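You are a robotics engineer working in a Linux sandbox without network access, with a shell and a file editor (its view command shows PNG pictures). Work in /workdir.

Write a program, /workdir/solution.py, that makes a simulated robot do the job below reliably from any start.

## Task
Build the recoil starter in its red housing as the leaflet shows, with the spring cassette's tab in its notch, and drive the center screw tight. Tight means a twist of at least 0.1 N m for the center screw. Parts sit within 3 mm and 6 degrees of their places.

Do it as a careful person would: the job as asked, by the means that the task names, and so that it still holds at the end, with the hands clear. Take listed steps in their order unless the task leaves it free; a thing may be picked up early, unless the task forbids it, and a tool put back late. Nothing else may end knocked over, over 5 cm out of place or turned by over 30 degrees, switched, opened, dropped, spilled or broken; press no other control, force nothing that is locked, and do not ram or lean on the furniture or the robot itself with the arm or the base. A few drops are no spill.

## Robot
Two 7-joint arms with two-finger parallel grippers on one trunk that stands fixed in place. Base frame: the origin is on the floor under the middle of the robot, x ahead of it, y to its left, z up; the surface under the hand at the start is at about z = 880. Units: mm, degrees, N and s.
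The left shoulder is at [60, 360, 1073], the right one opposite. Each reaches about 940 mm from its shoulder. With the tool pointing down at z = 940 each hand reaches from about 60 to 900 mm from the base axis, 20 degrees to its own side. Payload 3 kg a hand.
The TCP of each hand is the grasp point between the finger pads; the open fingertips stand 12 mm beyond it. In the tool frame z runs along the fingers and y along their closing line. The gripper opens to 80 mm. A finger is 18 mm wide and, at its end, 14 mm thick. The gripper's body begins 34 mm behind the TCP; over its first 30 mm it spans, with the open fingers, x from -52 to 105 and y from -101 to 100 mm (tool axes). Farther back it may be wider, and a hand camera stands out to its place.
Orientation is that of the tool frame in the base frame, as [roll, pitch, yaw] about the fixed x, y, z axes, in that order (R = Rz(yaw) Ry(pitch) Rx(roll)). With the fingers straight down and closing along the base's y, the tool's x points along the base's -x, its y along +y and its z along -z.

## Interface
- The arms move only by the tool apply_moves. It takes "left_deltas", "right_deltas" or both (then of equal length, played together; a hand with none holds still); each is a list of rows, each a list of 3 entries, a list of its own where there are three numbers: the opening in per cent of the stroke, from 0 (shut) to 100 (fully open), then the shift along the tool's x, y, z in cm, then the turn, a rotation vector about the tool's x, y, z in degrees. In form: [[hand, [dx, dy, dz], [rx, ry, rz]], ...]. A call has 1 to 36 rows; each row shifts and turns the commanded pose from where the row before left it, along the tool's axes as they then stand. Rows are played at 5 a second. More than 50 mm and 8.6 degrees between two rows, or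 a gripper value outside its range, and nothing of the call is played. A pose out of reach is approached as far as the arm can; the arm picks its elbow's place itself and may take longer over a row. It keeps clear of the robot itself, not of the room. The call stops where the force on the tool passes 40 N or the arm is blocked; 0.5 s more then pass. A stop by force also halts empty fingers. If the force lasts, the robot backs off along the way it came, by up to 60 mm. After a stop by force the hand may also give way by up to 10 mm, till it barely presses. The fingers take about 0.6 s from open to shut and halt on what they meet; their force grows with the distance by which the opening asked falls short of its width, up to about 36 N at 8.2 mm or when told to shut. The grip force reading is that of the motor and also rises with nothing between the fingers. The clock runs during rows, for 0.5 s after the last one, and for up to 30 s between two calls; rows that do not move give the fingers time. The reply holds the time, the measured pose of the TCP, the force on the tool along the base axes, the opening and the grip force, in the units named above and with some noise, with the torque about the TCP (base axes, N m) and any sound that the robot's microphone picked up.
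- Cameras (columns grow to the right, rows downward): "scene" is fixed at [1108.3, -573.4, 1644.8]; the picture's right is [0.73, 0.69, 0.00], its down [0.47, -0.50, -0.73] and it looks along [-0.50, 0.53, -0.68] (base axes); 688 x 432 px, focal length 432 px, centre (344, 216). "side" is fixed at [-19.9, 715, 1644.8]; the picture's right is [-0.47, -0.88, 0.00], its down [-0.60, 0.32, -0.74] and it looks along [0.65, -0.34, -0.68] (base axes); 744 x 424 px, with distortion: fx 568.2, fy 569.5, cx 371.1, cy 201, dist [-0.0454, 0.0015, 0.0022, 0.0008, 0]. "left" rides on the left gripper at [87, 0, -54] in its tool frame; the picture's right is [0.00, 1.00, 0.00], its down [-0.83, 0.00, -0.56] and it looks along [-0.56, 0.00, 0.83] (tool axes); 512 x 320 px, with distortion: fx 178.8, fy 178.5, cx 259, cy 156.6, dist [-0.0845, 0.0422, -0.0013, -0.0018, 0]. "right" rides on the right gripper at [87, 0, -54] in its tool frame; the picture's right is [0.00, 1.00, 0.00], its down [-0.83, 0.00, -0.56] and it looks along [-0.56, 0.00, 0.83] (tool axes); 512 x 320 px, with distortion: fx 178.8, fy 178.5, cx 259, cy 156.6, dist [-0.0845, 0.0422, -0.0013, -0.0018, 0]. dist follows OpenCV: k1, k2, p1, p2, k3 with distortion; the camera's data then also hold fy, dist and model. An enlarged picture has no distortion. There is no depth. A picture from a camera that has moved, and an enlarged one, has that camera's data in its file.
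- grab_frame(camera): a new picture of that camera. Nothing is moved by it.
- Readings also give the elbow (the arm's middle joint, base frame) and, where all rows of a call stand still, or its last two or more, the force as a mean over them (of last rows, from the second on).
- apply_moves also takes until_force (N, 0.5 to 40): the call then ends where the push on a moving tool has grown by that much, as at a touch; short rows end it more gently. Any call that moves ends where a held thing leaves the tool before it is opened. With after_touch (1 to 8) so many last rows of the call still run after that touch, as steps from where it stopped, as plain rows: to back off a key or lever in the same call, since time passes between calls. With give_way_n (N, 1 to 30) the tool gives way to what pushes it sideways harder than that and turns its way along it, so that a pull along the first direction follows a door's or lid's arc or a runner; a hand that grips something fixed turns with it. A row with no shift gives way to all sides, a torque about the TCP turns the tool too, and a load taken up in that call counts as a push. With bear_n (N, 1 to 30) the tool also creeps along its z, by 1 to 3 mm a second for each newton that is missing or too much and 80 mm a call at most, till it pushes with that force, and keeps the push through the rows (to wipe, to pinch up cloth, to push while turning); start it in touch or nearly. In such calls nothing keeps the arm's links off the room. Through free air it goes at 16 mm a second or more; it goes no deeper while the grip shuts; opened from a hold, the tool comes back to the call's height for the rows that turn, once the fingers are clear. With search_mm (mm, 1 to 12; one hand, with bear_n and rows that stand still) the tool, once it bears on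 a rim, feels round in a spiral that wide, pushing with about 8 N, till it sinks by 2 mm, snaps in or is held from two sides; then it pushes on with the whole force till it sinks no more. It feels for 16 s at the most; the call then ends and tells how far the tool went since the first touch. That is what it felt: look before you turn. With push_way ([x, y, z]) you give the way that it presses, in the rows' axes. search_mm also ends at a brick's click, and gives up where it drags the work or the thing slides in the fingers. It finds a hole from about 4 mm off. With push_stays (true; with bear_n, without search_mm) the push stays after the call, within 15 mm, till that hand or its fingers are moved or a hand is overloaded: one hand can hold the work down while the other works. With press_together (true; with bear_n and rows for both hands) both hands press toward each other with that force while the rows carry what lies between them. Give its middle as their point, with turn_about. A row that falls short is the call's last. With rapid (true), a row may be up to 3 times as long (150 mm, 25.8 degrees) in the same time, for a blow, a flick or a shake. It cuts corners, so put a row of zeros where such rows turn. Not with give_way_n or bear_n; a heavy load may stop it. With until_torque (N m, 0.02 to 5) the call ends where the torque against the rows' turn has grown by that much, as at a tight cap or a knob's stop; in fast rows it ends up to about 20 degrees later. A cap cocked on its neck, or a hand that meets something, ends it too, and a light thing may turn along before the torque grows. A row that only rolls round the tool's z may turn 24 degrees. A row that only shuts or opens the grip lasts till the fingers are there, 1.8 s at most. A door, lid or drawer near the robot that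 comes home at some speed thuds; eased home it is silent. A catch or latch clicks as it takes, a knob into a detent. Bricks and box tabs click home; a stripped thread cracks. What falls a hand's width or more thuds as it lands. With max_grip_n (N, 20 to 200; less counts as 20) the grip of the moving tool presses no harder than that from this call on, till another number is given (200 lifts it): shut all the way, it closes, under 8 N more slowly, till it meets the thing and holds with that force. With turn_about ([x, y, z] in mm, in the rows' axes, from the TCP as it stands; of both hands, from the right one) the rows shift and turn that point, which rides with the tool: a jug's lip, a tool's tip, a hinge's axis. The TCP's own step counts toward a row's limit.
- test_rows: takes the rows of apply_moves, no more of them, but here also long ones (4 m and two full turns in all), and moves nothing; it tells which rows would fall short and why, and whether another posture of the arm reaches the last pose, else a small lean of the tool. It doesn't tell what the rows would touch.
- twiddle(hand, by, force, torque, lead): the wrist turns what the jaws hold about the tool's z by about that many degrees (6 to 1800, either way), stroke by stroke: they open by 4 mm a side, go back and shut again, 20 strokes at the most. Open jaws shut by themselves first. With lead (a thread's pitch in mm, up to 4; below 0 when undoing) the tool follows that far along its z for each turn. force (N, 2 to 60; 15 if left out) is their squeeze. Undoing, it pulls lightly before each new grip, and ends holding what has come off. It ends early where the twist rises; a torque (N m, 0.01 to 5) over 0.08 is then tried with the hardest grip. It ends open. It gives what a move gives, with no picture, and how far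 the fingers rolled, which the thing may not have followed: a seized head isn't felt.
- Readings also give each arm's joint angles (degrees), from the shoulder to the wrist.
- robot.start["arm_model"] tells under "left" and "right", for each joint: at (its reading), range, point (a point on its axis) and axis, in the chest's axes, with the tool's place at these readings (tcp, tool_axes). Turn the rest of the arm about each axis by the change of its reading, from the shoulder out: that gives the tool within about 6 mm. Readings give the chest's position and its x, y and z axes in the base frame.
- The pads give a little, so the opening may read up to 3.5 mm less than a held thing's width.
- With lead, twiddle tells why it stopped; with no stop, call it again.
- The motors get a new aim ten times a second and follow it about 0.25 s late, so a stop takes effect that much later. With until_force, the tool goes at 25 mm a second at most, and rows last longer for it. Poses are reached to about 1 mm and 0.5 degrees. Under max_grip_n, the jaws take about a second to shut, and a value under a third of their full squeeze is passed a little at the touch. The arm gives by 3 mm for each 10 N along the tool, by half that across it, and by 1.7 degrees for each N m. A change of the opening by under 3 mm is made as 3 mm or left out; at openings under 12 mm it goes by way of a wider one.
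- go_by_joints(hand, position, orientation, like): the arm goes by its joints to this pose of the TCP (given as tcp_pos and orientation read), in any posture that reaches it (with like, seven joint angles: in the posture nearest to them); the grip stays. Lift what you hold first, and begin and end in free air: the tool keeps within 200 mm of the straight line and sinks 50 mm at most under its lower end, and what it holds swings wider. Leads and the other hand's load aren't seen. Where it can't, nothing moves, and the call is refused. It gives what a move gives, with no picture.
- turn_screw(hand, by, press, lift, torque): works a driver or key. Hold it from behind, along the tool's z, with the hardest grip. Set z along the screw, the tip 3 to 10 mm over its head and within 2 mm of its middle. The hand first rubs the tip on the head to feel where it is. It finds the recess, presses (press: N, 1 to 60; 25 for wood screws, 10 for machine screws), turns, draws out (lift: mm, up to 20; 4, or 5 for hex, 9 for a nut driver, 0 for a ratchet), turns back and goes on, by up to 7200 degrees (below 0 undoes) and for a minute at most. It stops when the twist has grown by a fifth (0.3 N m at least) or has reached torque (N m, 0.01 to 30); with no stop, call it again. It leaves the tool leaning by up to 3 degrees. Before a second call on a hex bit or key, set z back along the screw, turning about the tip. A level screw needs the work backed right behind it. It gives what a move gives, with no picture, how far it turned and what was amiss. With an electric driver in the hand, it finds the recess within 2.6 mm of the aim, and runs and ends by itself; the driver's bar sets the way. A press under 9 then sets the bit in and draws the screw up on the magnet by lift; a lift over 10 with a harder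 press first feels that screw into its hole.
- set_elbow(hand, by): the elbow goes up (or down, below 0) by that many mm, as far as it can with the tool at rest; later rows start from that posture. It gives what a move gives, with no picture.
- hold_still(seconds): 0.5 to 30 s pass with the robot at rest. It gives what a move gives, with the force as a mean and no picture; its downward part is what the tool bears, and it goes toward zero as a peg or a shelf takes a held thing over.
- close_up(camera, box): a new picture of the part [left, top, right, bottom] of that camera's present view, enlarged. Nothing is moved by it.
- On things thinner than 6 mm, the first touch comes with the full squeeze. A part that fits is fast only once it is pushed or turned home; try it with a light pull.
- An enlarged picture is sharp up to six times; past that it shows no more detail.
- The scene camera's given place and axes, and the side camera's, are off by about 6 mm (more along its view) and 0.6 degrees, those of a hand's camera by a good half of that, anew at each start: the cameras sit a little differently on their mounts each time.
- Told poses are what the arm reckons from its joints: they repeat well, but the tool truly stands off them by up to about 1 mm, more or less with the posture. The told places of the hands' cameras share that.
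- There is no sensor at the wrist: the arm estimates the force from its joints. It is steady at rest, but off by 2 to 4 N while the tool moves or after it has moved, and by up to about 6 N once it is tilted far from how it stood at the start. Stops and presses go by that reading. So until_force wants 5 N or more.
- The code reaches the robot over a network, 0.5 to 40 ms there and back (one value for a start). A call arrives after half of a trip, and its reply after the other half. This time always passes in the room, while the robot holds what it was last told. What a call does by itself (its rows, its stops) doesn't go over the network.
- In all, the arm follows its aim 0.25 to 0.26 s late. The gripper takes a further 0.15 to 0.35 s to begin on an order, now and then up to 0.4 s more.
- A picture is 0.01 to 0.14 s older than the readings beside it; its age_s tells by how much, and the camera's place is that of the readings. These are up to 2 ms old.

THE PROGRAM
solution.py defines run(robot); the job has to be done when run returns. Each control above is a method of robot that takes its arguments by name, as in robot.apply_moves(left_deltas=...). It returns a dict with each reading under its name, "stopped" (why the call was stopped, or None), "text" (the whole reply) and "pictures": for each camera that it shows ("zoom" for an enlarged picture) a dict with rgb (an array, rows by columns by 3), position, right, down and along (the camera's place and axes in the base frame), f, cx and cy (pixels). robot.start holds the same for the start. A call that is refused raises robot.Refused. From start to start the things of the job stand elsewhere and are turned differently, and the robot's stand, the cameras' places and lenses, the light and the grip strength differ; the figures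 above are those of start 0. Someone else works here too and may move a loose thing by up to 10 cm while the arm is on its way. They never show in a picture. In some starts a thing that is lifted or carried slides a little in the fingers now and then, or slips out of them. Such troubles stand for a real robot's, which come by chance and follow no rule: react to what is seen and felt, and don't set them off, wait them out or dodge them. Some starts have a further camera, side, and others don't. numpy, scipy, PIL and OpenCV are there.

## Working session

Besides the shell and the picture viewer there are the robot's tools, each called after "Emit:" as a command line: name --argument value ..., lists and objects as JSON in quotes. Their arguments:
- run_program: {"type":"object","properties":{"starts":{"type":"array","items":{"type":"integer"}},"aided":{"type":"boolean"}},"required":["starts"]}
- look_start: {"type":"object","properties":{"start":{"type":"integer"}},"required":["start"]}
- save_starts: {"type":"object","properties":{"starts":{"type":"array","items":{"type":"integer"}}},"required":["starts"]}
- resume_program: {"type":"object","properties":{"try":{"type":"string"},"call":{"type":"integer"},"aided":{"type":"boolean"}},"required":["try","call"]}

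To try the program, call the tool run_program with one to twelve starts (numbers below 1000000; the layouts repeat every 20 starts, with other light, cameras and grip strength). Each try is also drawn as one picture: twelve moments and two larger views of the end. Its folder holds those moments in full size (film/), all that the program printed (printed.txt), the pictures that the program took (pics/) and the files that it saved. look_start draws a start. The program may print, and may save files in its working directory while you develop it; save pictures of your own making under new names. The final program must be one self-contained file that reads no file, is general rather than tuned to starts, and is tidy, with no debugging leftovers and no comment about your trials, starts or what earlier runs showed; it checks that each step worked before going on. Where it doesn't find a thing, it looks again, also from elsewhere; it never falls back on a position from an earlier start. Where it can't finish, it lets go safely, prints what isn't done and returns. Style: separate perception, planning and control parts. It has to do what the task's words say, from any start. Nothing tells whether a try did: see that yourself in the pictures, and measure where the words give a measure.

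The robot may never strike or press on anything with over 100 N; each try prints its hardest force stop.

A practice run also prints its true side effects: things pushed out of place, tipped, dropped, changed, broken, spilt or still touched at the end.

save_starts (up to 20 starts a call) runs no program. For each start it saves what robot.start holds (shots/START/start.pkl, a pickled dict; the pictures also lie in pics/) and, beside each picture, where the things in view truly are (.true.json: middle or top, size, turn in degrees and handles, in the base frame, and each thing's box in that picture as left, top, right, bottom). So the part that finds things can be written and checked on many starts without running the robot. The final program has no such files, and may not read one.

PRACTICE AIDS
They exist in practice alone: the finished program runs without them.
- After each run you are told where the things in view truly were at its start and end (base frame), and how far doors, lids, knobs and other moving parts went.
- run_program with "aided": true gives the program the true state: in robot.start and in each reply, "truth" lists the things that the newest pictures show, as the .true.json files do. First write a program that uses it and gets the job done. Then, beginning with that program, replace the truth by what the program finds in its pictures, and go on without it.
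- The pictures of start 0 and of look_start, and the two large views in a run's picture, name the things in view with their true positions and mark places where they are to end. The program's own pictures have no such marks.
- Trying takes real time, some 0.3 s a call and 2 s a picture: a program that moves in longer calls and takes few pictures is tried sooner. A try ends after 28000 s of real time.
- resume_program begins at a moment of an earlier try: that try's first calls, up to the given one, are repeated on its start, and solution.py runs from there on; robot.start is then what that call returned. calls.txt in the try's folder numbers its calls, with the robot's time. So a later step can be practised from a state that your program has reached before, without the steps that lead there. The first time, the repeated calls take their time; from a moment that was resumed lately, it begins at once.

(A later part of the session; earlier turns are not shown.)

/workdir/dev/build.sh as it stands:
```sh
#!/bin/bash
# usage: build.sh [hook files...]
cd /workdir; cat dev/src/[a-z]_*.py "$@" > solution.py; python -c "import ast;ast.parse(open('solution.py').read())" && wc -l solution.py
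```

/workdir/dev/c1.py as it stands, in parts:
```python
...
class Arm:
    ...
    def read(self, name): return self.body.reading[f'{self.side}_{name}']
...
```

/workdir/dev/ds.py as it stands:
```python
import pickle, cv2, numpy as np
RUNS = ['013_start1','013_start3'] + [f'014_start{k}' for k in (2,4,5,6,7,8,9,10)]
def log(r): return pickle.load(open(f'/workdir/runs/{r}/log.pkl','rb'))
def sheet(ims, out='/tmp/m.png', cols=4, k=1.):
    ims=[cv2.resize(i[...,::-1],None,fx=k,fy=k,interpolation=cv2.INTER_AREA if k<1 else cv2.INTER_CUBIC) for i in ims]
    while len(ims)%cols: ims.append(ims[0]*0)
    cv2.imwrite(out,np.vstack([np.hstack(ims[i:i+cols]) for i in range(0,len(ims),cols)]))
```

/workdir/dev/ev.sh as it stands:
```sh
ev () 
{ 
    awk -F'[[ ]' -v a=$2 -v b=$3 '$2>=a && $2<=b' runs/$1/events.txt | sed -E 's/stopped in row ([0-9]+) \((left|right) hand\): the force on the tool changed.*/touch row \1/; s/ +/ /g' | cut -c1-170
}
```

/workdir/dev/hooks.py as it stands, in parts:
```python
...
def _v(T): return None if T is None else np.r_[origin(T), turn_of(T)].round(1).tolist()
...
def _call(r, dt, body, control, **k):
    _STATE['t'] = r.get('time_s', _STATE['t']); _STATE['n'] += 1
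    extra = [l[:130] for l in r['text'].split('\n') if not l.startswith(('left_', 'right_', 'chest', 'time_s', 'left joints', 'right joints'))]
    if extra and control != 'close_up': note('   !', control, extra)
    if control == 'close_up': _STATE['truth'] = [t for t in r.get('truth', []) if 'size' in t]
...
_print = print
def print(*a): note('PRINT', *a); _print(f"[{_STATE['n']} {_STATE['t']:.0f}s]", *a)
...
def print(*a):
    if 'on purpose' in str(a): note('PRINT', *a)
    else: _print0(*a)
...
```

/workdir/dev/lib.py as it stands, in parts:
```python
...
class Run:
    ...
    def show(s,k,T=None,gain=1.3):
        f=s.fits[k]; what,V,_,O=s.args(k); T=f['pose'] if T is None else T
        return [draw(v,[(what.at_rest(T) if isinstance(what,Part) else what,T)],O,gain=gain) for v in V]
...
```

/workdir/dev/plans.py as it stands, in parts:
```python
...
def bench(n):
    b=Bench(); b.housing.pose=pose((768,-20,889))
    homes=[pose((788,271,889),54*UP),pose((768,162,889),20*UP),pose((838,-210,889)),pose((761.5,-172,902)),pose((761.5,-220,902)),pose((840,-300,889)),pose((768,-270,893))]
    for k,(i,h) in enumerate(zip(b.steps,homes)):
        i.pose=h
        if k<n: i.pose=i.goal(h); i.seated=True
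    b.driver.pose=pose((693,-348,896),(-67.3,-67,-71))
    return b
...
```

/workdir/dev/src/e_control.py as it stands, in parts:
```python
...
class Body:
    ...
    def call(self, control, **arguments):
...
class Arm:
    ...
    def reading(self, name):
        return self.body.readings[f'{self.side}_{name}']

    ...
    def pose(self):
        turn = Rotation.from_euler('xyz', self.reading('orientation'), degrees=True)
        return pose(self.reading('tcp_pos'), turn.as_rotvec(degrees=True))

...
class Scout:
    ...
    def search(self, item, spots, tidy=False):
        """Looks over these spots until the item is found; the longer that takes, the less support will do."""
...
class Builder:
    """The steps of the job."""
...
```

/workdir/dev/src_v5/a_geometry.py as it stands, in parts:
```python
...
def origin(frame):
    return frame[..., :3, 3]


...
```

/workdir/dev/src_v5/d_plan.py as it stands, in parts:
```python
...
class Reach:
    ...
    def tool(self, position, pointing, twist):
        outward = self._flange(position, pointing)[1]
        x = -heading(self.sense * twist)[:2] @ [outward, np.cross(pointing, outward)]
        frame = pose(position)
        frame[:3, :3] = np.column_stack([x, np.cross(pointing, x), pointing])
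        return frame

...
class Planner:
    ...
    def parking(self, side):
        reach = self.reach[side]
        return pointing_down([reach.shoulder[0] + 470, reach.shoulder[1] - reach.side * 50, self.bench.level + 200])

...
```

```bash
cd /workdir; . dev/ev.sh; ev 041_start111 880 960 | grep -v "refine\|guess" | cut -c1-230; echo; grep -E "DROPPED|REMOVAL screw|HOMING|FETCHED|TAKEN screwd" runs/041_start109/events.txt | tail -8 | cut -c1-220; ev 041_start109 1040 1085 | grep -v "refine\|guess" | cut -c1-230
```

```text
[880 1337s] ! apply_moves ['stops so far: 4, the hardest at 47 N']
[881 1338s] ! apply_moves ['stops so far: 4, the hardest at 47 N']
[881 1338s] settled [-0.2 0.1 0.3] [ 0.4 -0. 0.3]
[882 1340s] ! apply_moves ['stops so far: 4, the hardest at 47 N']
[883 1342s] ! apply_moves ['stops so far: 4, the hardest at 47 N']
[884 1343s] ! apply_moves ['stops so far: 4, the hardest at 47 N']
[884 1343s] grip 3.6 16.3
[885 1345s] ! apply_moves ['stops so far: 4, the hardest at 47 N']
[885 1345s] TAKEN center screw right [ 47. 51. -38. 69. 31. 69. -21.] tilt 75.0
[886 1346s] ! apply_moves ['stops so far: 4, the hardest at 47 N']
[887 1349s] ! apply_moves ['stops so far: 4, the hardest at 47 N']
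[888 1351s] ! apply_moves ['stops so far: 4, the hardest at 47 N']
[889 1352s] ! apply_moves ['stops so far: 4, the hardest at 47 N']
[890 1352s] ! apply_moves ['stops so far: 4, the hardest at 47 N']
[890 1352s] settled [-0.1 0. -0.3] [ 0.3 -0. -0.1]
[891 1355s] ! apply_moves ['stops so far: 4, the hardest at 47 N', "touch row 10
[892 1357s] ! apply_moves ['stops so far: 4, the hardest at 47 N']
[893 1358s] ! apply_moves ['stops so far: 4, the hardest at 47 N']
[894 1360s] ! apply_moves ['stops so far: 4, the hardest at 47 N']
[895 1363s] ! apply_moves ['stops so far: 4, the hardest at 47 N']
[896 1367s] ! apply_moves ['stops so far: 4, the hardest at 47 N']
[898 1369s] ! apply_moves ['stops so far: 4, the hardest at 47 N']
[899 1369s] #123 identify center screw examine sup 0.50 [535.6, 1.6, 881.9, 111.2, -1.6, 139.8] d [ 0.4 -0.7 0. -0.6 -3.3 10.1] 1.5s
[899 1369s] DELIVERY center screw ('left', 6, [9.9, -0.0, 2.7, -137.9, 0.0, 115.7], 'cost', 18.6, 'goal', [543.5, 0.0, 974.2, 27.2, -15.7, 86.2], 'twist', np.float64(-69.
[900 1375s] ! apply_moves ['stops so far: 4, the hardest at 47 N']
[901 1377s] ! apply_moves ['stops so far: 4, the hardest at 47 N']
[902 1377s] #124 track center screw close_on sup 0.77 [535.2, 1.5, 882.2, 111.4, -1.4, 139.9] d [-0.4 -0.1 0.3 -0. 0. 0.2] 0.1s
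[903 1378s] ! apply_moves ['stops so far: 4, the hardest at 47 N']
[904 1379s] ! apply_moves ['stops so far: 4, the hardest at 47 N']
[905 1380s] ! apply_moves ['stops so far: 4, the hardest at 47 N']
[905 1380s] settled [ 0.2 -0.1 -0.3] [-0.1 -0. -0. ]
[906 1382s] ! apply_moves ['stops so far: 4, the hardest at 47 N']
[907 1384s] ! apply_moves ['stops so far: 4, the hardest at 47 N']
[908 1385s] ! apply_moves ['stops so far: 4, the hardest at 47 N']
[908 1385s] grip 3.6 16.9
[909 1387s] ! apply_moves ['stops so far: 4, the hardest at 47 N']
[909 1387s] TAKEN center screw left [ -8. 28. 47. 118. -32. 44. 57.] tilt 77.0
[910 1388s] ! apply_moves ['stops so far: 4, the hardest at 47 N']
[911 1393s] ! apply_moves ['stops so far: 4, the hardest at 47 N']
[912 1395s] ! apply_moves ['stops so far: 4, the hardest at 47 N']
[913 1395s] #125 track center screw measure_held sup 0.44 [544.9, 2.0, 969.9, 26.2, -19.5, 83.7] d [ 1.7 1.6 -3.6 1.8 -2.1 -3. ] 0.1s
[914 1398s] ! apply_moves ['stops so far: 4, the hardest at 47 N']
[915 1400s] ! apply_moves ['stops so far: 4, the hardest at 47 N']
[916 1401s] ! apply_moves ['stops so far: 4, the hardest at 47 N']
[917 1401s] #126 track center screw close_on sup 0.44 [544.6, 2.0, 969.9, 26.3, -19.6, 83.7] d [-0.3 -0.1 0. 0.1 0. -0. ] 0.1s
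[918 1402s] ! apply_moves ['stops so far: 4, the hardest at 47 N']
[918 1402s] settled [ 0. -0.2 -0. ] [0. 0. 0.3]
[919 1404s] ! apply_moves ['stops so far: 4, the hardest at 47 N']
[920 1406s] ! apply_moves ['stops so far: 4, the hardest at 47 N']
[921 1407s] ! apply_moves ['stops so far: 4, the hardest at 47 N']
[921 1407s] grip 9.9 16.7
[922 1408s] ! apply_moves ['stops so far: 4, the hardest at 47 N']
[923 1410s] ! apply_moves ['stops so far: 4, the hardest at 47 N']
[924 1412s] ! apply_moves ['stops so far: 4, the hardest at 47 N']
[924 1412s] PASSED right 9.9
[925 1416s] ! apply_moves ['stops so far: 4, the hardest at 47 N']
[926 1417s] ! apply_moves ['stops so far: 4, the hardest at 47 N']
[927 1421s] ! apply_moves ['stops so far: 4, the hardest at 47 N']
[928 1422s] ! apply_moves ['stops so far: 4, the hardest at 47 N']
[930 1422s] #127 track center screw measure_held sup 0.98 [771.4, -16.3, 956.7, 2.5, 1.3, 13.8] d [3.1 2. 2. 2.4 1.2 0. ] 0.2s
[930 1422s] #128 track friction plate refit_base sup 0.97 [768.6, -18.9, 937.0, -0.1, -0.0, -0.0] d [ 0.3 0.1 0.1 -0.1 -0. 0. ] 0.2s
[931 1423s] ! apply_moves ['stops so far: 4, the hardest at 47 N']
[932 1424s] ! apply_moves ['stops so far: 4, the hardest at 47 N']
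[933 1425s] ! apply_moves ['stops so far: 4, the hardest at 47 N']
[933 1425s] settled [ 0.1 -0.1 -0.4] [ 0.2 -0.2 -0.2]
[934 1428s] ! apply_moves ['stops so far: 4, the hardest at 47 N']
[935 1429s] ! apply_moves ['stops so far: 4, the hardest at 47 N']
[935 1429s] INSERTED center screw [ 0.2 -0.1 -0. ] [-2.1, -0.9, 2.6]
[936 1431s] ! apply_moves ['stops so far: 4, the hardest at 47 N']
[937 1432s] ! apply_moves ['stops so far: 4, the hardest at 47 N']
[938 1433s] ! apply_moves ['stops so far: 4, the hardest at 47 N']
[939 1434s] ! apply_moves ['right hand out of reach, approached as far as the arm can: row 4 (row 4: joint 1 at its end (1 is at the shoulder); short by 5.0 m', 'stops so
[940 1435s] ! apply_moves ['stops so far: 4, the hardest at 47 N']
[941 1436s] ! apply_moves ['right hand out of reach, approached as far as the arm can: row 1 (row 1: joint 1 at its end (1 is at the shoulder); short by 8.0 m', 'stops so
[942 1437s] ! apply_moves ['right hand out of reach, approached as far as the arm can: row 2 (row 2: joint 1 at its end (1 is at the shoulder); short by 3.0 m', 'stops so
[943 1438s] ! apply_moves ['right hand out of reach, approached as far as the arm can: row 1 (row 1: joint 1 at its end (1 is at the shoulder); short by 8.0 m', 'stops so
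[944 1439s] ! apply_moves ['right hand out of reach, approached as far as the arm can: row 2 (row 2: joint 1 at its end (1 is at the shoulder); short by 4.0 m', 'stops so
[945 1440s] ! apply_moves ['stops so far: 4, the hardest at 47 N']
[945 1440s] PRINT Trying again: the right hand was stopped on its way.
[946 1441s] ! apply_moves ['right hand out of reach, approached as far as the arm can: row 1 (row 1: joint 1 at its end (1 is at the shoulder); short by 16.0 ', 'stops so
[947 1442s] ! apply_moves ['right hand out of reach, approached as far as the arm can: row 2 (row 2: joint 1 at its end (1 is at the shoulder); short by 4.0 m', 'stops so
[948 1443s] ! apply_moves ['right hand out of reach, approached as far as the arm can: row 1 (row 1: joint 1 at its end (1 is at the shoulder); short by 17.0 ', 'stops so
[949 1444s] ! apply_moves ['right hand out of reach, approached as far as the arm can: row 2 (row 2: joint 1 at its end (1 is at the shoulder); short by 5.0 m', 'stops so
[950 1445s] ! apply_moves ['right hand out of reach, approached as far as the arm can: row 1 (row 1: joint 1 at its end (1 is at the shoulder); short by 18.0 ', 'stops so
[951 1446s] ! apply_moves ['right hand out of reach, approached as far as the arm can: row 2 (row 2: joint 1 at its end (1 is at the shoulder); short by 5.0 m', 'stops so
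[952 1448s] ! apply_moves ['stops so far: 4, the hardest at 47 N']
[952 1448s] PRINT Trying again: the right hand was stopped on its way.
[953 1448s] ! apply_moves ['right hand out of reach, approached as far as the arm can: row 1 (row 1: joint 1 at its end (1 is at the shoulder); short by 21.0 ', 'stops so
[954 1449s] ! apply_moves ['right hand out of reach, approached as far as the arm can: row 2 (row 2: joint 1 at its end (1 is at the shoulder); short by 5.0 m', 'stops so
[955 1450s] ! apply_moves ['right hand out of reach, approached as far as the arm can: row 1 (row 1: joint 1 at its end (1 is at the shoulder); short by 19.0 ', 'stops so
[956 1451s] ! apply_moves ['right hand out of reach, approached as far as the arm can: row 2 (row 2: joint 1 at its end (1 is at the shoulder); short by 5.0 m', 'stops so
[957 1452s] ! apply_moves ['right hand out of reach, approached as far as the arm can: row 1 (row 1: joint 1 at its end (1 is at the shoulder); short by 20.0 ', 'stops so
[958 1453s] ! apply_moves ['right hand out of reach, approached as far as the arm can: row 2 (row 2: joint 1 at its end (1 is at the shoulder); short by 5.0 m', 'stops so
[959 1454s] ! apply_moves ['right hand out of reach, approached as far as the arm can: row 2 (row 2: joint 1 at its end (1 is at the shoulder); short by 4.0 m', 'stops so
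[959 1454s] PRINT Trying again: the right hand was stopped on its way.
[960 1454s] ! apply_moves ['right hand out of reach, approached as far as the arm can: row 1 (row 1: joint 1 at its end (1 is at the shoulder); short by 21.0 ', 'stops so

[992 1620s] FETCHED ('right', 32.5, [5.0, -0.0, 168.3, -163.1, 0.0, 76.1], 'cost', 13.4, 'goal', [767.7, -19.9, 952.8, -0.0, -0.0, -91.3], 'twist', np.float64(-69.0))
[997 1625s] DROPPED screwdriver [([617.0, -209.0, 890.0], -58.0, 176)]
[1015 1650s] TAKEN screwdriver right [ 22.  16.   9. 124. -51.  52. -56.] tilt 86.0
[1015 1650s] FETCHED ('right', 32.5, [5.0, -0.0, 172.2, -163.1, 0.0, 76.1], 'cost', 12.2, 'goal', [767.7, -19.9, 952.8, -0.0, -0.0, -91.3], 'twist', np.float64(-69.0))
[1020 1657s] DROPPED screwdriver [([720.0, -133.0, 901.0], -65.0, 176)]
[1026 1664s] HOMING screwdriver None 0.9s
[1026 1664s] REMOVAL screwdriver ('right', np.float64(27.0), [5.9, -2.5, 104.8, 115.2, -28.0, -109.3], 'cost', 30.6, 'goal', [538.2, -102.8, 889.0, -69.0, -66.0, -72.6], 'twist', np.float64(-23.0)) 4.4s
[1039 1688s] TAKEN screwdriver right [  8.  36.  13.  90.  -6.  55. -68.] tilt 85.0
[1044 1696s] settled [-0.2 0.2 -0.4] [-0.2 -0.1 -0.3]
[1052 1705s] #146 identify screwdriver examine sup 0.71 [538.5, -101.5, 886.5, -68.9, -65.1, -73.4] d [ 1.4 1.1 0.8 0.8 0.1 -0.4] 1.6s
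[1053 1709s] ! apply_moves ['right hand out of reach, approached as far as the arm can: row 9 (row 9: the arm would meet the other arm; short by 3.0 mm and 6.0']
[1055 1711s] ! apply_moves ['right hand out of reach, approached as far as the arm can: row 1 (row 1: the arm would meet the other arm; short by 6.0 mm and 5.0']
[1057 1713s] ! apply_moves ['right hand out of reach, approached as far as the arm can: row 1 (row 1: the arm would meet the other arm; short by 9.0 mm and 5.0']
[1059 1716s] PRINT Trying again: the right hand was stopped on its way.
[1064 1724s] #147 identify screwdriver examine sup 0.65 [538.4, -102.9, 887.8, -69.5, -65.5, -73.2] d [-0.1 -1.4 1.3 -0.7 0. -0.1] 1.5s
[1066 1731s] ! apply_moves ['right hand out of reach, approached as far as the arm can: row 13 (row 13: the arm would meet the other arm; short by 13.0 mm and ']
[1068 1733s] ! apply_moves ['right hand out of reach, approached as far as the arm can: row 1 (row 1: the arm would meet the other arm; short by 22.0 mm and 4.']
[1070 1735s] ! apply_moves ['right hand out of reach, approached as far as the arm can: row 1 (row 1: the arm would meet the other arm; short by 26.0 mm and 4.']
[1072 1738s] PRINT Trying again: the right hand was stopped on its way.
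[1076 1741s] #148 identify screwdriver examine sup 0.70 [538.4, -101.6, 887.7, -69.5, -65.5, -73.2] d [-0.1 1.4 -0.1 0. -0. -0.1] 1.5s
[1077 1745s] ! apply_moves ['right hand out of reach, approached as far as the arm can: row 9 (row 9: the arm would meet the other arm; short by 3.0 mm and 6.0']
[1079 1747s] ! apply_moves ['right hand out of reach, approached as far as the arm can: row 1 (row 1: the arm would meet the other arm; short by 6.0 mm and 5.0']
[1081 1749s] ! apply_moves ['right hand out of reach, approached as far as the arm can: row 1 (row 1: the arm would meet the other arm; short by 9.0 mm and 5.0']
[1083 1752s] PRINT Trying again: the right hand was stopped on its way.
```

```bash
cd /workdir; sed -i "s/if not l.startswith(('left_'/if not l.startswith(('stops so far', 'left_'/" dev/hooks.py; . dev/ev.sh; grep -n "stops so far" runs/041_start111/events.txt | awk -F'stops so far: ' '{split($2,a,","); if(a[1]!=p){print $0; p=a[1]}}' | cut -c1-260; grep -E "TAKEN|DROPPED" runs/041_start111/events.txt | cut -c1-130
```

```text
52:[120 168s]    ! apply_moves ['stops so far: 1, the hardest at 43 N', 'stopped in row 1 (right hand): the force on the tool passed its limit at 43 N (the readings are from after the stop) (hand on the ']
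54:[122 171s]    ! apply_moves ['stops so far: 2, the hardest at 47 N', 'stopped in row 4 (right hand): the force on the tool passed its limit at 47 N (the readings are from after the stop) (hand on the ']
57:[124 173s]    ! apply_moves ['stops so far: 3, the hardest at 47 N', 'stopped in row 3 (left hand): the force on the tool passed its limit at 45 N (the readings are from after the stop) (hand on the o']
59:[126 176s]    ! apply_moves ['stops so far: 4, the hardest at 47 N', 'stopped in row 2 (right hand): the force on the tool passed its limit at 40 N (the readings are from after the stop) (hand on the ']
[75 104s] TAKEN spring cassette left [13. 40. -6. 82. -1. 55. 63.] tilt 0.0
[80 110s] DROPPED spring cassette [([758.0, 3.0, 920.0], -74.0, 55)]
[103 145s] TAKEN spring cassette left [ 10.  55.  23.  59.  -0.  64. -39.] tilt 124.0
[163 234s] TAKEN spring cassette left [-99. -18. 134. 128.  19.  40.  28.] tilt 180.0
[223 324s] TAKEN rope reel left [-127.  -52.  129.   82.   42.   61.    0.] tilt 0.0
[228 329s] DROPPED rope reel [([772.0, 30.0, 943.0], -83.0, 14)]
[244 349s] TAKEN rope reel left [-131.  -56.  132.   63.   53.   74.   10.] tilt 14.0
[301 428s] TAKEN friction collar right [ 27.  64. -35.  47.  32.  76.   1.] tilt 0.0
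[306 433s] DROPPED friction collar [([822.0, -162.0, 894.0], -90.0, 0)]
[323 457s] TAKEN friction collar right [ 32.  62. -36.  51.  33.  75.   4.] tilt 0.0
[328 462s] DROPPED friction collar [([780.0, -70.0, 923.0], -110.0, 0)]
[350 494s] TAKEN friction collar right [ 36.  54. -25.  58.  21.  72. -91.] tilt 0.0
[378 535s] TAKEN pawl right [ 50.  57. -55.  75.  46.  71.  94.] tilt 0.0
[383 541s] DROPPED pawl [([775.0, -117.0, 893.0], 31.0, 90), ([772.0, -220.0, 902.0], -90.0, 0)]
[402 575s] TAKEN pawl right [ 36.  50. -26.  71.  22.  64. -95.] tilt 90.0
[426 616s] TAKEN pawl left [-79. -52. 107. 112.  54.  65.  36.] tilt 90.0
[452 658s] DROPPED pawl [([758.0, -130.0, 894.0], -134.0, 90), ([772.0, -220.0, 902.0], -90.0, 0)]
[476 689s] TAKEN pawl right [154. -79. -97.  71. -67.  88.  89.] tilt 90.0
[500 730s] DROPPED pawl [([776.0, -112.0, 894.0], 12.0, 90), ([772.0, -220.0, 902.0], -90.0, 0)]
[520 764s] TAKEN pawl right [ 33.  52. -24.  67.  21.  65. -92.] tilt 90.0
[545 802s] DROPPED pawl [([733.0, -48.0, 922.0], 177.0, 90), ([772.0, -220.0, 902.0], -90.0, 0)]
[564 844s] TAKEN pawl right [  14.   32.   11.  101.  -51.   25. -111.] tilt 91.0
[592 888s] TAKEN pawl left [ 25.  22.  11. 116.  -7.  40. -82.] tilt 90.0
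[646 960s] TAKEN pawl right [ 31.  43. -27.  81.  21.  61. -80.] tilt 0.0
[677 999s] TAKEN friction plate right [ 22.  60. -35.  54.  31.  73.  -7.] tilt 0.0
[682 1004s] DROPPED friction plate [([823.0, -183.0, 894.0], -90.0, 0)]
[701 1032s] TAKEN friction plate right [ 31.  61. -36.  53.  32.  74.   2.] tilt 0.0
[721 1058s] TAKEN friction plate right [ 30.  60. -33.  54.  30.  73.   2.] tilt 0.0
[757 1101s] TAKEN center screw right [ 37.  45. -39.  84.  30.  62.  -8.] tilt 0.0
[762 1106s] DROPPED center screw [([765.0, -180.0, 911.0], -90.0, 0), ([694.0, -248.0, 904.0], -90.0, 0)]
[780 1131s] TAKEN center screw right [ 40.  47. -37.  77.  30.  67.  -1.] tilt 2.0
[785 1136s] DROPPED center screw [([763.0, -59.0, 922.0], -32.0, 78), ([694.0, -248.0, 904.0], -90.0, 0)]
[885 1345s] TAKEN center screw right [ 47.  51. -38.  69.  31.  69. -21.] tilt 75.0
[909 1387s] TAKEN center screw left [ -8.  28.  47. 118. -32.  44.  57.] tilt 77.0
```

```bash
cd /workdir; . dev/ev.sh; ev 041_start111 100 165 | grep -v "refine\|guess\|\['stops so far: ., the hardest at .. N'\]$" | cut -c1-200;  grep "DELIVERY spring" runs/041_start111/events.txt | cut -c1-330; echo; ev 041_start111 780 885 | grep -v "refine\|guess\|\['stops so far: ., the hardest at .. N'\]$" | cut -c1-200
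```

```text
[102 143s] grip 54.0 27.2
[103 145s] TAKEN spring cassette left [ 10. 55. 23. 59. -0. 64. -39.] tilt 124.0
[107 151s] #14 track spring cassette measure_held sup 0.87 [541.2, -7.4, 996.0, 63.5, -3.1, 3.4] d [-1.3 -6.9 -2.1 -6.9 -1. -4.6] 0.1s
[111 157s] #15 track spring cassette close_on sup 0.46 [540.2, -7.9, 996.2, 63.6, -3.8, 4.2] d [-1. -0.5 0.2 0.1 -1. 0.3] 0.1s
[117 163s] settled [ 0. -0.3 -0.4] [-0.1 0.2 0. ]
[119 166s] ! apply_moves ['stopped in row 1 (left hand): the held thing left the tool; the commanded pose is now the measured one']
[119 166s] grip 0.0 20.7
[120 168s] ! apply_moves ['stops so far: 1, the hardest at 43 N', 'stopped in row 1 (right hand): the force on the tool passed its limit at 43 N (the readings are from af
[122 171s] ! apply_moves ['stops so far: 2, the hardest at 47 N', 'stopped in row 4 (right hand): the force on the tool passed its limit at 47 N (the readings are from af
[122 171s] PRINT Trying again: the fingers did not get a hold on the spring cassette.
[124 173s] ! apply_moves ['stops so far: 3, the hardest at 47 N', 'stopped in row 3 (left hand): the force on the tool passed its limit at 45 N (the readings are from aft
[126 176s] ! apply_moves ['stops so far: 4, the hardest at 47 N', 'stopped in row 2 (right hand): the force on the tool passed its limit at 40 N (the readings are from af
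[134 191s] #16 identify spring cassette examine sup 0.69 [501.4, 46.3, 889.4, 151.2, 97.5, 0.2] d [ 0.5 1. 6.4 75.2 163.4 0. ] 1.9s
[134 191s] DELIVERY spring cassette ('left', 56, [0.0, 0.0, -5.0, 0.0, 0.0, -120.0], 'cost', 22.5, 'goal', [543.1, 0.0, 1026.5, 89.8, 7.9, -7.9], 'twist', np.float64(-56.
[137 198s] #17 track spring cassette close_on sup 0.80 [501.1, 46.7, 889.8, 150.8, 98.1, 0.6] d [-0.3 0.4 0.4 0.2 -0.2 0.5] 0.1s
[139 200s] settled [-0.1 0. 0. ] [ 0.3 0.1 -0.2]
[142 205s] grip 55.4 26.9
[143 206s] ! apply_moves ['stops so far: 4, the hardest at 47 N', 'stopped in row 5 (left hand): the held thing left the tool; the commanded pose is now the measured one'
[143 206s] PRINT Trying again: the spring cassette slipped out of the fingers.
[150 215s] #18 identify spring cassette examine sup 0.72 [501.3, 46.0, 889.8, 151.8, 96.5, 0.1] d [ 1.3 -1.7 4.1 71.8 164.9 0. ] 1.9s
[150 215s] DELIVERY spring cassette ('left', 56, [0.0, 0.0, -5.0, 0.0, 0.0, -120.0], 'cost', 22.5, 'goal', [543.1, 0.0, 1026.5, 89.8, 7.9, -7.9], 'twist', np.float64(-56.
[153 222s] #19 track spring cassette close_on sup 0.85 [501.3, 46.3, 889.8, 151.4, 97.2, 0.5] d [-0.1 0.3 0. 0.2 -0.2 0.5] 0.1s
[159 228s] settled [ 0.3 -0.7 -0.2] [-0.1 -0.1 -0.2]
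[162 233s] grip 55.4 27.1
[163 234s] TAKEN spring cassette left [-99. -18. 134. 128. 19. 40. 28.] tilt 180.0
[67 90s] DELIVERY spring cassette ('left', 56, [-0.8, 0.0, 17.5, 0.0, 175.0, -0.0], 'cost', 10.4, 'goal', [768.2, -20.0, 893.7, -0.1, 0.1, -0.0], 'twist', np.float64(29.0)) 1.7s
[90 127s] DELIVERY spring cassette ('left', 56, [2.3, 8.5, 6.9, 36.5, 28.0, -100.2], 'cost', 22.2, 'goal', [543.1, 0.0, 998.6, 70.4, 0.0, 6.6], 'twist', np.float64(-73.0), 'ONWARD', ('right', 56, [0.0, 0.0, 17.5, 0.0, 180.0, 0.0], 'cost', 0.0, 'goal', [768.2, -20.0, 893.7, -0.1, 0.1, -0.0], 'twist', np.float64(26.0))) 1.0s
[134 191s] DELIVERY spring cassette ('left', 56, [0.0, 0.0, -5.0, 0.0, 0.0, -120.0], 'cost', 22.5, 'goal', [543.1, 0.0, 1026.5, 89.8, 7.9, -7.9], 'twist', np.float64(-56.0), 'ONWARD', ('right', 56, [0.0, 0.0, 17.5, 0.0, 180.0, 0.0], 'cost', 0.0, 'goal', [768.2, -20.0, 893.7, -0.1, 0.1, -0.0], 'twist', np.float64(26.0))) 1.4s
[150 215s] DELIVERY spring cassette ('left', 56, [0.0, 0.0, -5.0, 0.0, 0.0, -120.0], 'cost', 22.5, 'goal', [543.1, 0.0, 1026.5, 89.8, 7.9, -7.9], 'twist', np.float64(-56.0), 'ONWARD', ('right', 56, [0.0, 0.0, 17.5, 0.0, 180.0, 0.0], 'cost', 0.0, 'goal', [768.2, -20.0, 893.7, -0.1, 0.1, -0.0], 'twist', np.float64(26.0))) 1.4s

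[780 1131s] TAKEN center screw right [ 40. 47. -37. 77. 30. 67. -1.] tilt 2.0
[785 1136s] DROPPED center screw [([763.0, -59.0, 922.0], -32.0, 78), ([694.0, -248.0, 904.0], -90.0, 0)]
[785 1136s] PRINT Trying again: (dropped on purpose).
[791 1144s] #103 identify center screw examine sup 0.23 [751.2, -92.4, 917.1, -40.5, -32.8, -95.9] d [ -8. -20.5 10.4 -36.3 -41.6 -114.1] 3.9s
[795 1152s] #104 identify center screw examine sup 0.19 [752.1, -92.8, 916.8, -40.8, -33.0, -95.9] d [ -10.9 -20.8 4.1 -36.6 -41.8 -114. ] 3.9s
[799 1159s] #105 identify center screw examine sup 0.29 [712.6, 34.6, 913.6, 63.0, -27.3, 120.5] d [-20.5 40.3 -19.2 -27.6 25. 166.6] 4.1s
[803 1167s] #106 identify center screw examine sup 0.26 [769.0, -19.8, 929.6, -1.8, -0.4, 0.0] d [ 8.5 11.3 -11.2 -1.9 -0.3 7.5] 4.1s
[807 1174s] #107 identify center screw examine sup 0.28 [801.4, -40.7, 920.9, 101.8, -12.6, 134.0] d [ -0.4 0.3 7.8 57.9 -10.5 35.5] 4.2s
[811 1182s] #108 identify center screw examine sup 0.30 [726.8, -35.6, 929.9, 26.4, -120.4, 14.4] d [-2.8 -6. 6.2 85.6 9.6 40.3] 4.1s
[818 1197s] #109 identify center screw examine sup 0.29 [671.7, 188.8, 887.1, 0.0, 0.0, 0.0] d [ 2.3 -41. -17.2 -59.8 63.5 -70.8] 3.6s
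[822 1205s] #110 identify center screw examine sup 0.26 [681.0, 174.7, 871.5, -0.0, 0.0, -0.0] d [ 4.8 -0.2 -6.3 -0. 0. 2.4] 3.8s
[826 1213s] #111 identify center screw examine sup 0.39 [680.6, 262.9, 871.0, 0.0, -0.0, -0.0] d [ -1.9 -9.5 -10.9 -34.9 -60. 161. ] 3.7s
[830 1220s] #112 identify center screw examine sup 0.23 [684.3, 210.4, 897.9, -0.1, -110.4, -0.0] d [ 8.8 -0.5 21.4 -3.9 -110.4 2.6] 3.8s
[835 1231s] #113 identify center screw examine sup 0.51 [755.0, -61.5, 918.9, -100.8, -16.3, -130.2] d [-12.4 -1. 9.2 102. 62.4 126.9] 1.5s
[840 1241s] #114 identify center screw examine sup 0.25 [713.3, 25.5, 927.3, 0.0, -0.0, -0.0] d [-22.1 4.2 23.1 0. -0. -5.1] 4.0s
[847 1257s] #115 identify center screw examine sup 0.01 [740.2, -125.5, 947.4, -34.6, -29.1, -95.2] d [ -14. -32.5 30.2 -13.4 -103. -106.1] 4.0s
[851 1264s] #116 identify center screw examine sup 0.19 [782.8, -49.8, 943.4, -49.3, -15.2, -138.4] d [ -9.8 -16.2 14. -37.7 -21.2 -47.1] 4.0s
[855 1272s] #117 identify center screw examine sup 0.32 [759.3, -77.3, 921.9, -6.7, -80.2, -7.9] d [ 19.7 2.4 13.5 24.9 -99.3 28.5] 4.3s
[859 1280s] #118 identify center screw examine sup 0.24 [821.3, -27.5, 919.6, 47.4, -70.0, 56.1] d [ 17.8 8.7 2.2 -24.2 66. -89.4] 3.9s
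[863 1288s] #119 identify center screw examine sup 0.24 [787.0, -40.3, 936.0, -46.7, -14.6, -138.8] d [-10.7 -4.1 10.5 -22.7 -15.6 -14.8] 4.3s
[867 1296s] #120 identify center screw examine sup 0.29 [728.9, -81.0, 914.4, -45.6, -24.5, -116.8] d [ -0.3 -5.2 3.4 -70.5 -105.5 -121.3] 3.9s
[874 1312s] #121 identify center screw examine sup 0.28 [819.4, 36.7, 882.4, -0.0, 0.0, -0.0] d [ 5. -2.2 1.8 -0.2 -25.5 28.7] 4.2s
[874 1312s] DELIVERY center screw None 1.1s
[874 1312s] REMOVAL center screw ('right', np.float64(9.0), [11.3, 1.3, -1.0, -136.3, -13.9, 105.5], 'cost', 36.5, 'goal', [535.1, 1.7, 882.7, 110.2, -11.2, 130.5], 'twis
[878 1335s] #122 track center screw close_on sup 0.72 [754.7, -61.8, 919.1, -100.5, -16.8, -130.1] d [-0.3 -0.3 0.2 -0.1 -0.1 0.4] 0.1s
[881 1338s] settled [-0.2 0.1 0.3] [ 0.4 -0. 0.3]
[884 1343s] grip 3.6 16.3
[885 1345s] TAKEN center screw right [ 47. 51. -38. 69. 31. 69. -21.] tilt 75.0
```

```bash
cd /workdir; grep -hE "TAKEN" runs/0[2-4]*/events.txt | python3 -c "
import sys,re,numpy as np
J=np.array([list(map(float,re.search(r'(left|right) \[([^\]]*)\]',l)[2].split())) for l in sys.stdin]); print(len(J),(abs(J[:,2])>90).sum(),np.percentile(abs(J[:,2]),[50,75,90,95]))"; grep -lE "TAKEN.* (left|right) \[ *-?(1[0-9][0-9]|9[0-9])\." runs/*/events.txt; grep -c "at its end" runs/*/events.txt | grep -v ":0"
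cat > /tmp/x.py <<'E'
def _run(robot):
    b = Builder(robot); bench = b.bench
    bench.housing.pose = pose([768, -20, 889]); bench.housing.seated=True
    arm = b.crew.arms['right']
    def st(): _print(round(_STATE['t'],1), _v(arm.pose), arm.reading('joint angles'), arm.reading('elbow'))
    st()
    def go(tool, like):
        try:
            r = b.crew.body.call('go_by_joints', hand=arm.side, position=origin(tool).tolist(), orientation=Rotation.from_matrix(tool[:3,:3]).as_euler('xyz',degrees=True).tolist(), like=like)
            _print([l for l in r['text'].split('\n') if not l.startswith(('left_','right_','chest'))])
        except Setback as e: _print(e)
        arm.aim = arm.pose; st()
    go(arm.pose, [0,30,0,90,0,70,0])
    go(b.planner.parking('right'), [0,0,0,120,0,70,0])
    go(b.planner.parking('right'), [160,15,-160,120,0,70,0])
    go(b.planner.parking('right'), [0,0,0,120,0,70,0])
E
dev/build.sh dev/hooks.py /tmp/x.py dev/resume.py
```

```text
247 11 [12.  24.  39.  73.3]
runs/031_start106/events.txt
runs/041_start109/events.txt
runs/041_start111/events.txt
runs/027_start100/events.txt:9
runs/031_start107/events.txt:3
runs/041_start111/events.txt:105
2180 solution.py
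```

Emit:
resume_program --try "041_start111" --call 945

```text
start 111: the program ran to its end; ended at 1459 s after 7 calls; force stops 4, the hardest at 47 N; side effects: none; picture: runs/042_start111/film.png
truly, at the start (base frame, mm): spring cassette middle [785.0, 268.0, 894.0], turned -35.0 degrees; rope reel middle [768.0, 162.0, 902.0], turned -70.0 degrees; starter pawl middle [772.0, -172.0, 902.0], turned -90.0 degrees; starter pawl middle [772.0, -220.0, 902.0], turned -90.0 degrees; friction collar middle [838.0, -210.0, 894.0], turned -90.0 degrees; friction plate middle [840.0, -300.0, 894.0], turned -90.0 degrees; center screw middle [768.0, -270.0, 902.0], turned -90.0 degrees; cross screwdriver middle [694.0, -248.0, 904.0], turned -90.0 degrees; starter job board middle [768.0, -20.0, 903.0], turned -90.0 degrees; starter housing middle [777.0, -1.0, 915.0], turned -90.0 degrees; tire inflator air chuck middle [990.0, -130.0, 1022.0], turned -90.0 degrees; maple block middle [770.0, -590.0, 915.0], turned 100.0 degrees; tire inflator hose middle [991.0, -254.0, 942.0]; tire inflator start button middle [929.0, -50.0, 928.0], slid to -0.0 (shut 0.0, open 4.0)
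truly, at the end (base frame, mm): spring cassette middle [763.0, -19.0, 899.0], turned -90.0 degrees; rope reel middle [768.0, -19.0, 917.0], turned -93.0 degrees; starter pawl middle [766.0, 0.0, 927.0], turned 89.0 degrees; starter pawl middle [769.0, -38.0, 927.0], turned -91.0 degrees; friction collar middle [768.0, -19.0, 932.0], turned 113.0 degrees; friction plate middle [767.0, -19.0, 943.0], turned -91.0 degrees; center screw middle [768.0, -19.0, 949.0], turned 179.0 degrees; cross screwdriver middle [694.0, -248.0, 904.0], turned -90.0 degrees; starter leaflet middle [706.0, 621.0, 1013.0], turned -73.0 degrees; maple block middle [770.0, -590.0, 915.0], turned 100.0 degrees; starter job board middle [768.0, -20.0, 903.0], turned -90.0 degrees; starter housing middle [776.0, 0.0, 915.0], turned -90.0 degrees
truly, parts that move: tire inflator start button slides from 0 (shut) to 4 (open) mm: -0 at the start, -0 to -0 on the way, -0 at the end; measuring drawer slides from 0 (shut) to 352 (open) mm: 0 at the start, 0 to 0 on the way, 0 at the end; spanners drawer slides from 0 (shut) to 352 (open) mm: 0 at the start, 0 to 0 on the way, 0 at the end; tire inflator pressure dial turns from 0 (shut) to 120 (open) degrees: 0 at the start, 0 to 0 on the way, 0 at the end; locks drawer slides from 0 (shut) to 352 (open) mm: 0 at the start, 0 to 0 on the way, 0 at the end
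0 [780.8, -58.3, 1026.7, -44.5, 163.4, -1.0] [164.0, -74.6, -90.6, 64.0, -82.2, 87.6, 18.0] [375.9, -365.1, 1155.9]
['time_s: 1446.5', 'stops so far: 4, the hardest at 47 N']
1446.5 [780.8, -58.3, 1026.9, -44.8, 163.4, -1.4] [21.0, 40.4, 3.2, 68.4, -5.0, 61.0, -5.4] [308.1, -260.0, 1260.1]
['time_s: 1449.0', 'stops so far: 4, the hardest at 47 N']
1449.0 [529.9, -310.2, 1088.9, 0.3, 179.9, -0.0] [3.6, -13.7, 2.3, 131.1, 0.6, 62.5, 5.8] [65.2, -356.0, 1400.0]
['time_s: 1454.2', 'stops so far: 4, the hardest at 47 N']
1454.2 [529.9, -309.3, 1089.0, -0.2, 180.0, -0.2] [153.7, 15.9, -149.6, 130.9, 8.8, 63.2, -0.9] [62.1, -314.9, 1396.0]
['time_s: 1459.5', 'stops so far: 4, the hardest at 47 N']
1459.5 [530.4, -309.6, 1089.3, -0.2, 179.8, 0.2] [4.1, -13.7, 1.8, 131.1, 0.6, 62.3, 5.5] [64.9, -357.0, 1400.0]
```

```bash
cd /workdir; cat > /tmp/t.py <<'E'
exec(open('/workdir/dev/lib.py').read())
r=Run('041_start111'); sheet(r.show(13)+r.show(14)+r.show(15),cols=3)
E
OMP_NUM_THREADS=1 python3 /tmp/t.py
```

```text
(no output)
```

View /tmp/m.png

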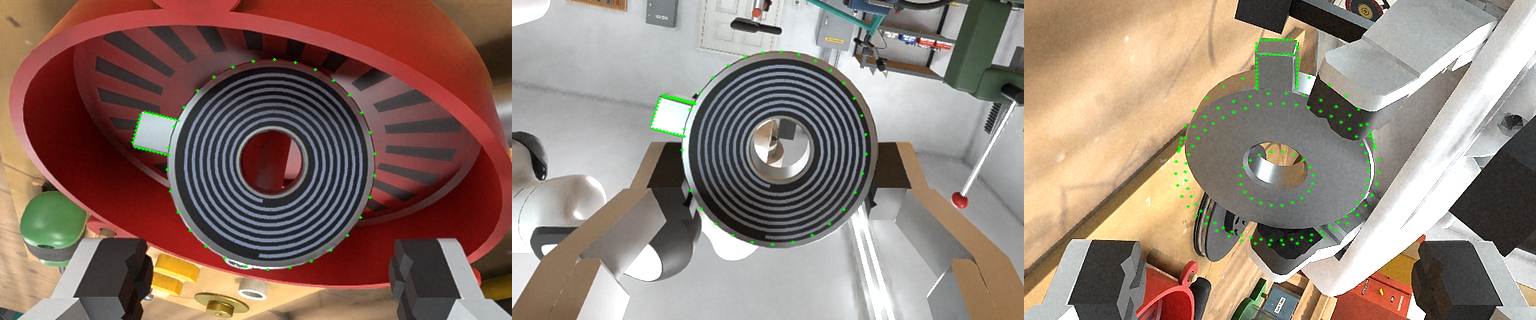

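```bash
cd /workdir && ls dev dev/src && wc -l dev/src/*.py && cat dev/build.sh && cp -r dev/src dev/src_v6
```

```text
dev:
ba1.pkl
ba2.pkl
base.py
brief.sh
build.sh
c1.py
cal.pkl
cal0.pkl
carry.py
drops.py
dropset.py
ds.py
e1.py
e10.py
e2.py
e3.py
e4.py
e5.py
e6.py
e7.py
e8.py
e9.py
edit.py
ev.sh
fall.py
g1.py
g2.py
g3.py
g4.py
geo.py
hooks.py
lib.py
mkdrop.sh
par.py
pecks.py
plans.py
resume.py
src
src_v1
src_v2
src_v3
src_v4
src_v5
strokes.py
survey.py

dev/src:
a_geometry.py
b_models.py
c_vision.py
d_plan.py
e_control.py
   277 dev/src/a_geometry.py
   265 dev/src/b_models.py
   385 dev/src/c_vision.py
   507 dev/src/d_plan.py
   648 dev/src/e_control.py
  2082 total
#!/bin/bash
# usage: build.sh [hook files...]
cd /workdir; cat dev/src/[a-z]_*.py "$@" > solution.py; python -c "import ast;ast.parse(open('solution.py').read())" && wc -l solution.py
```

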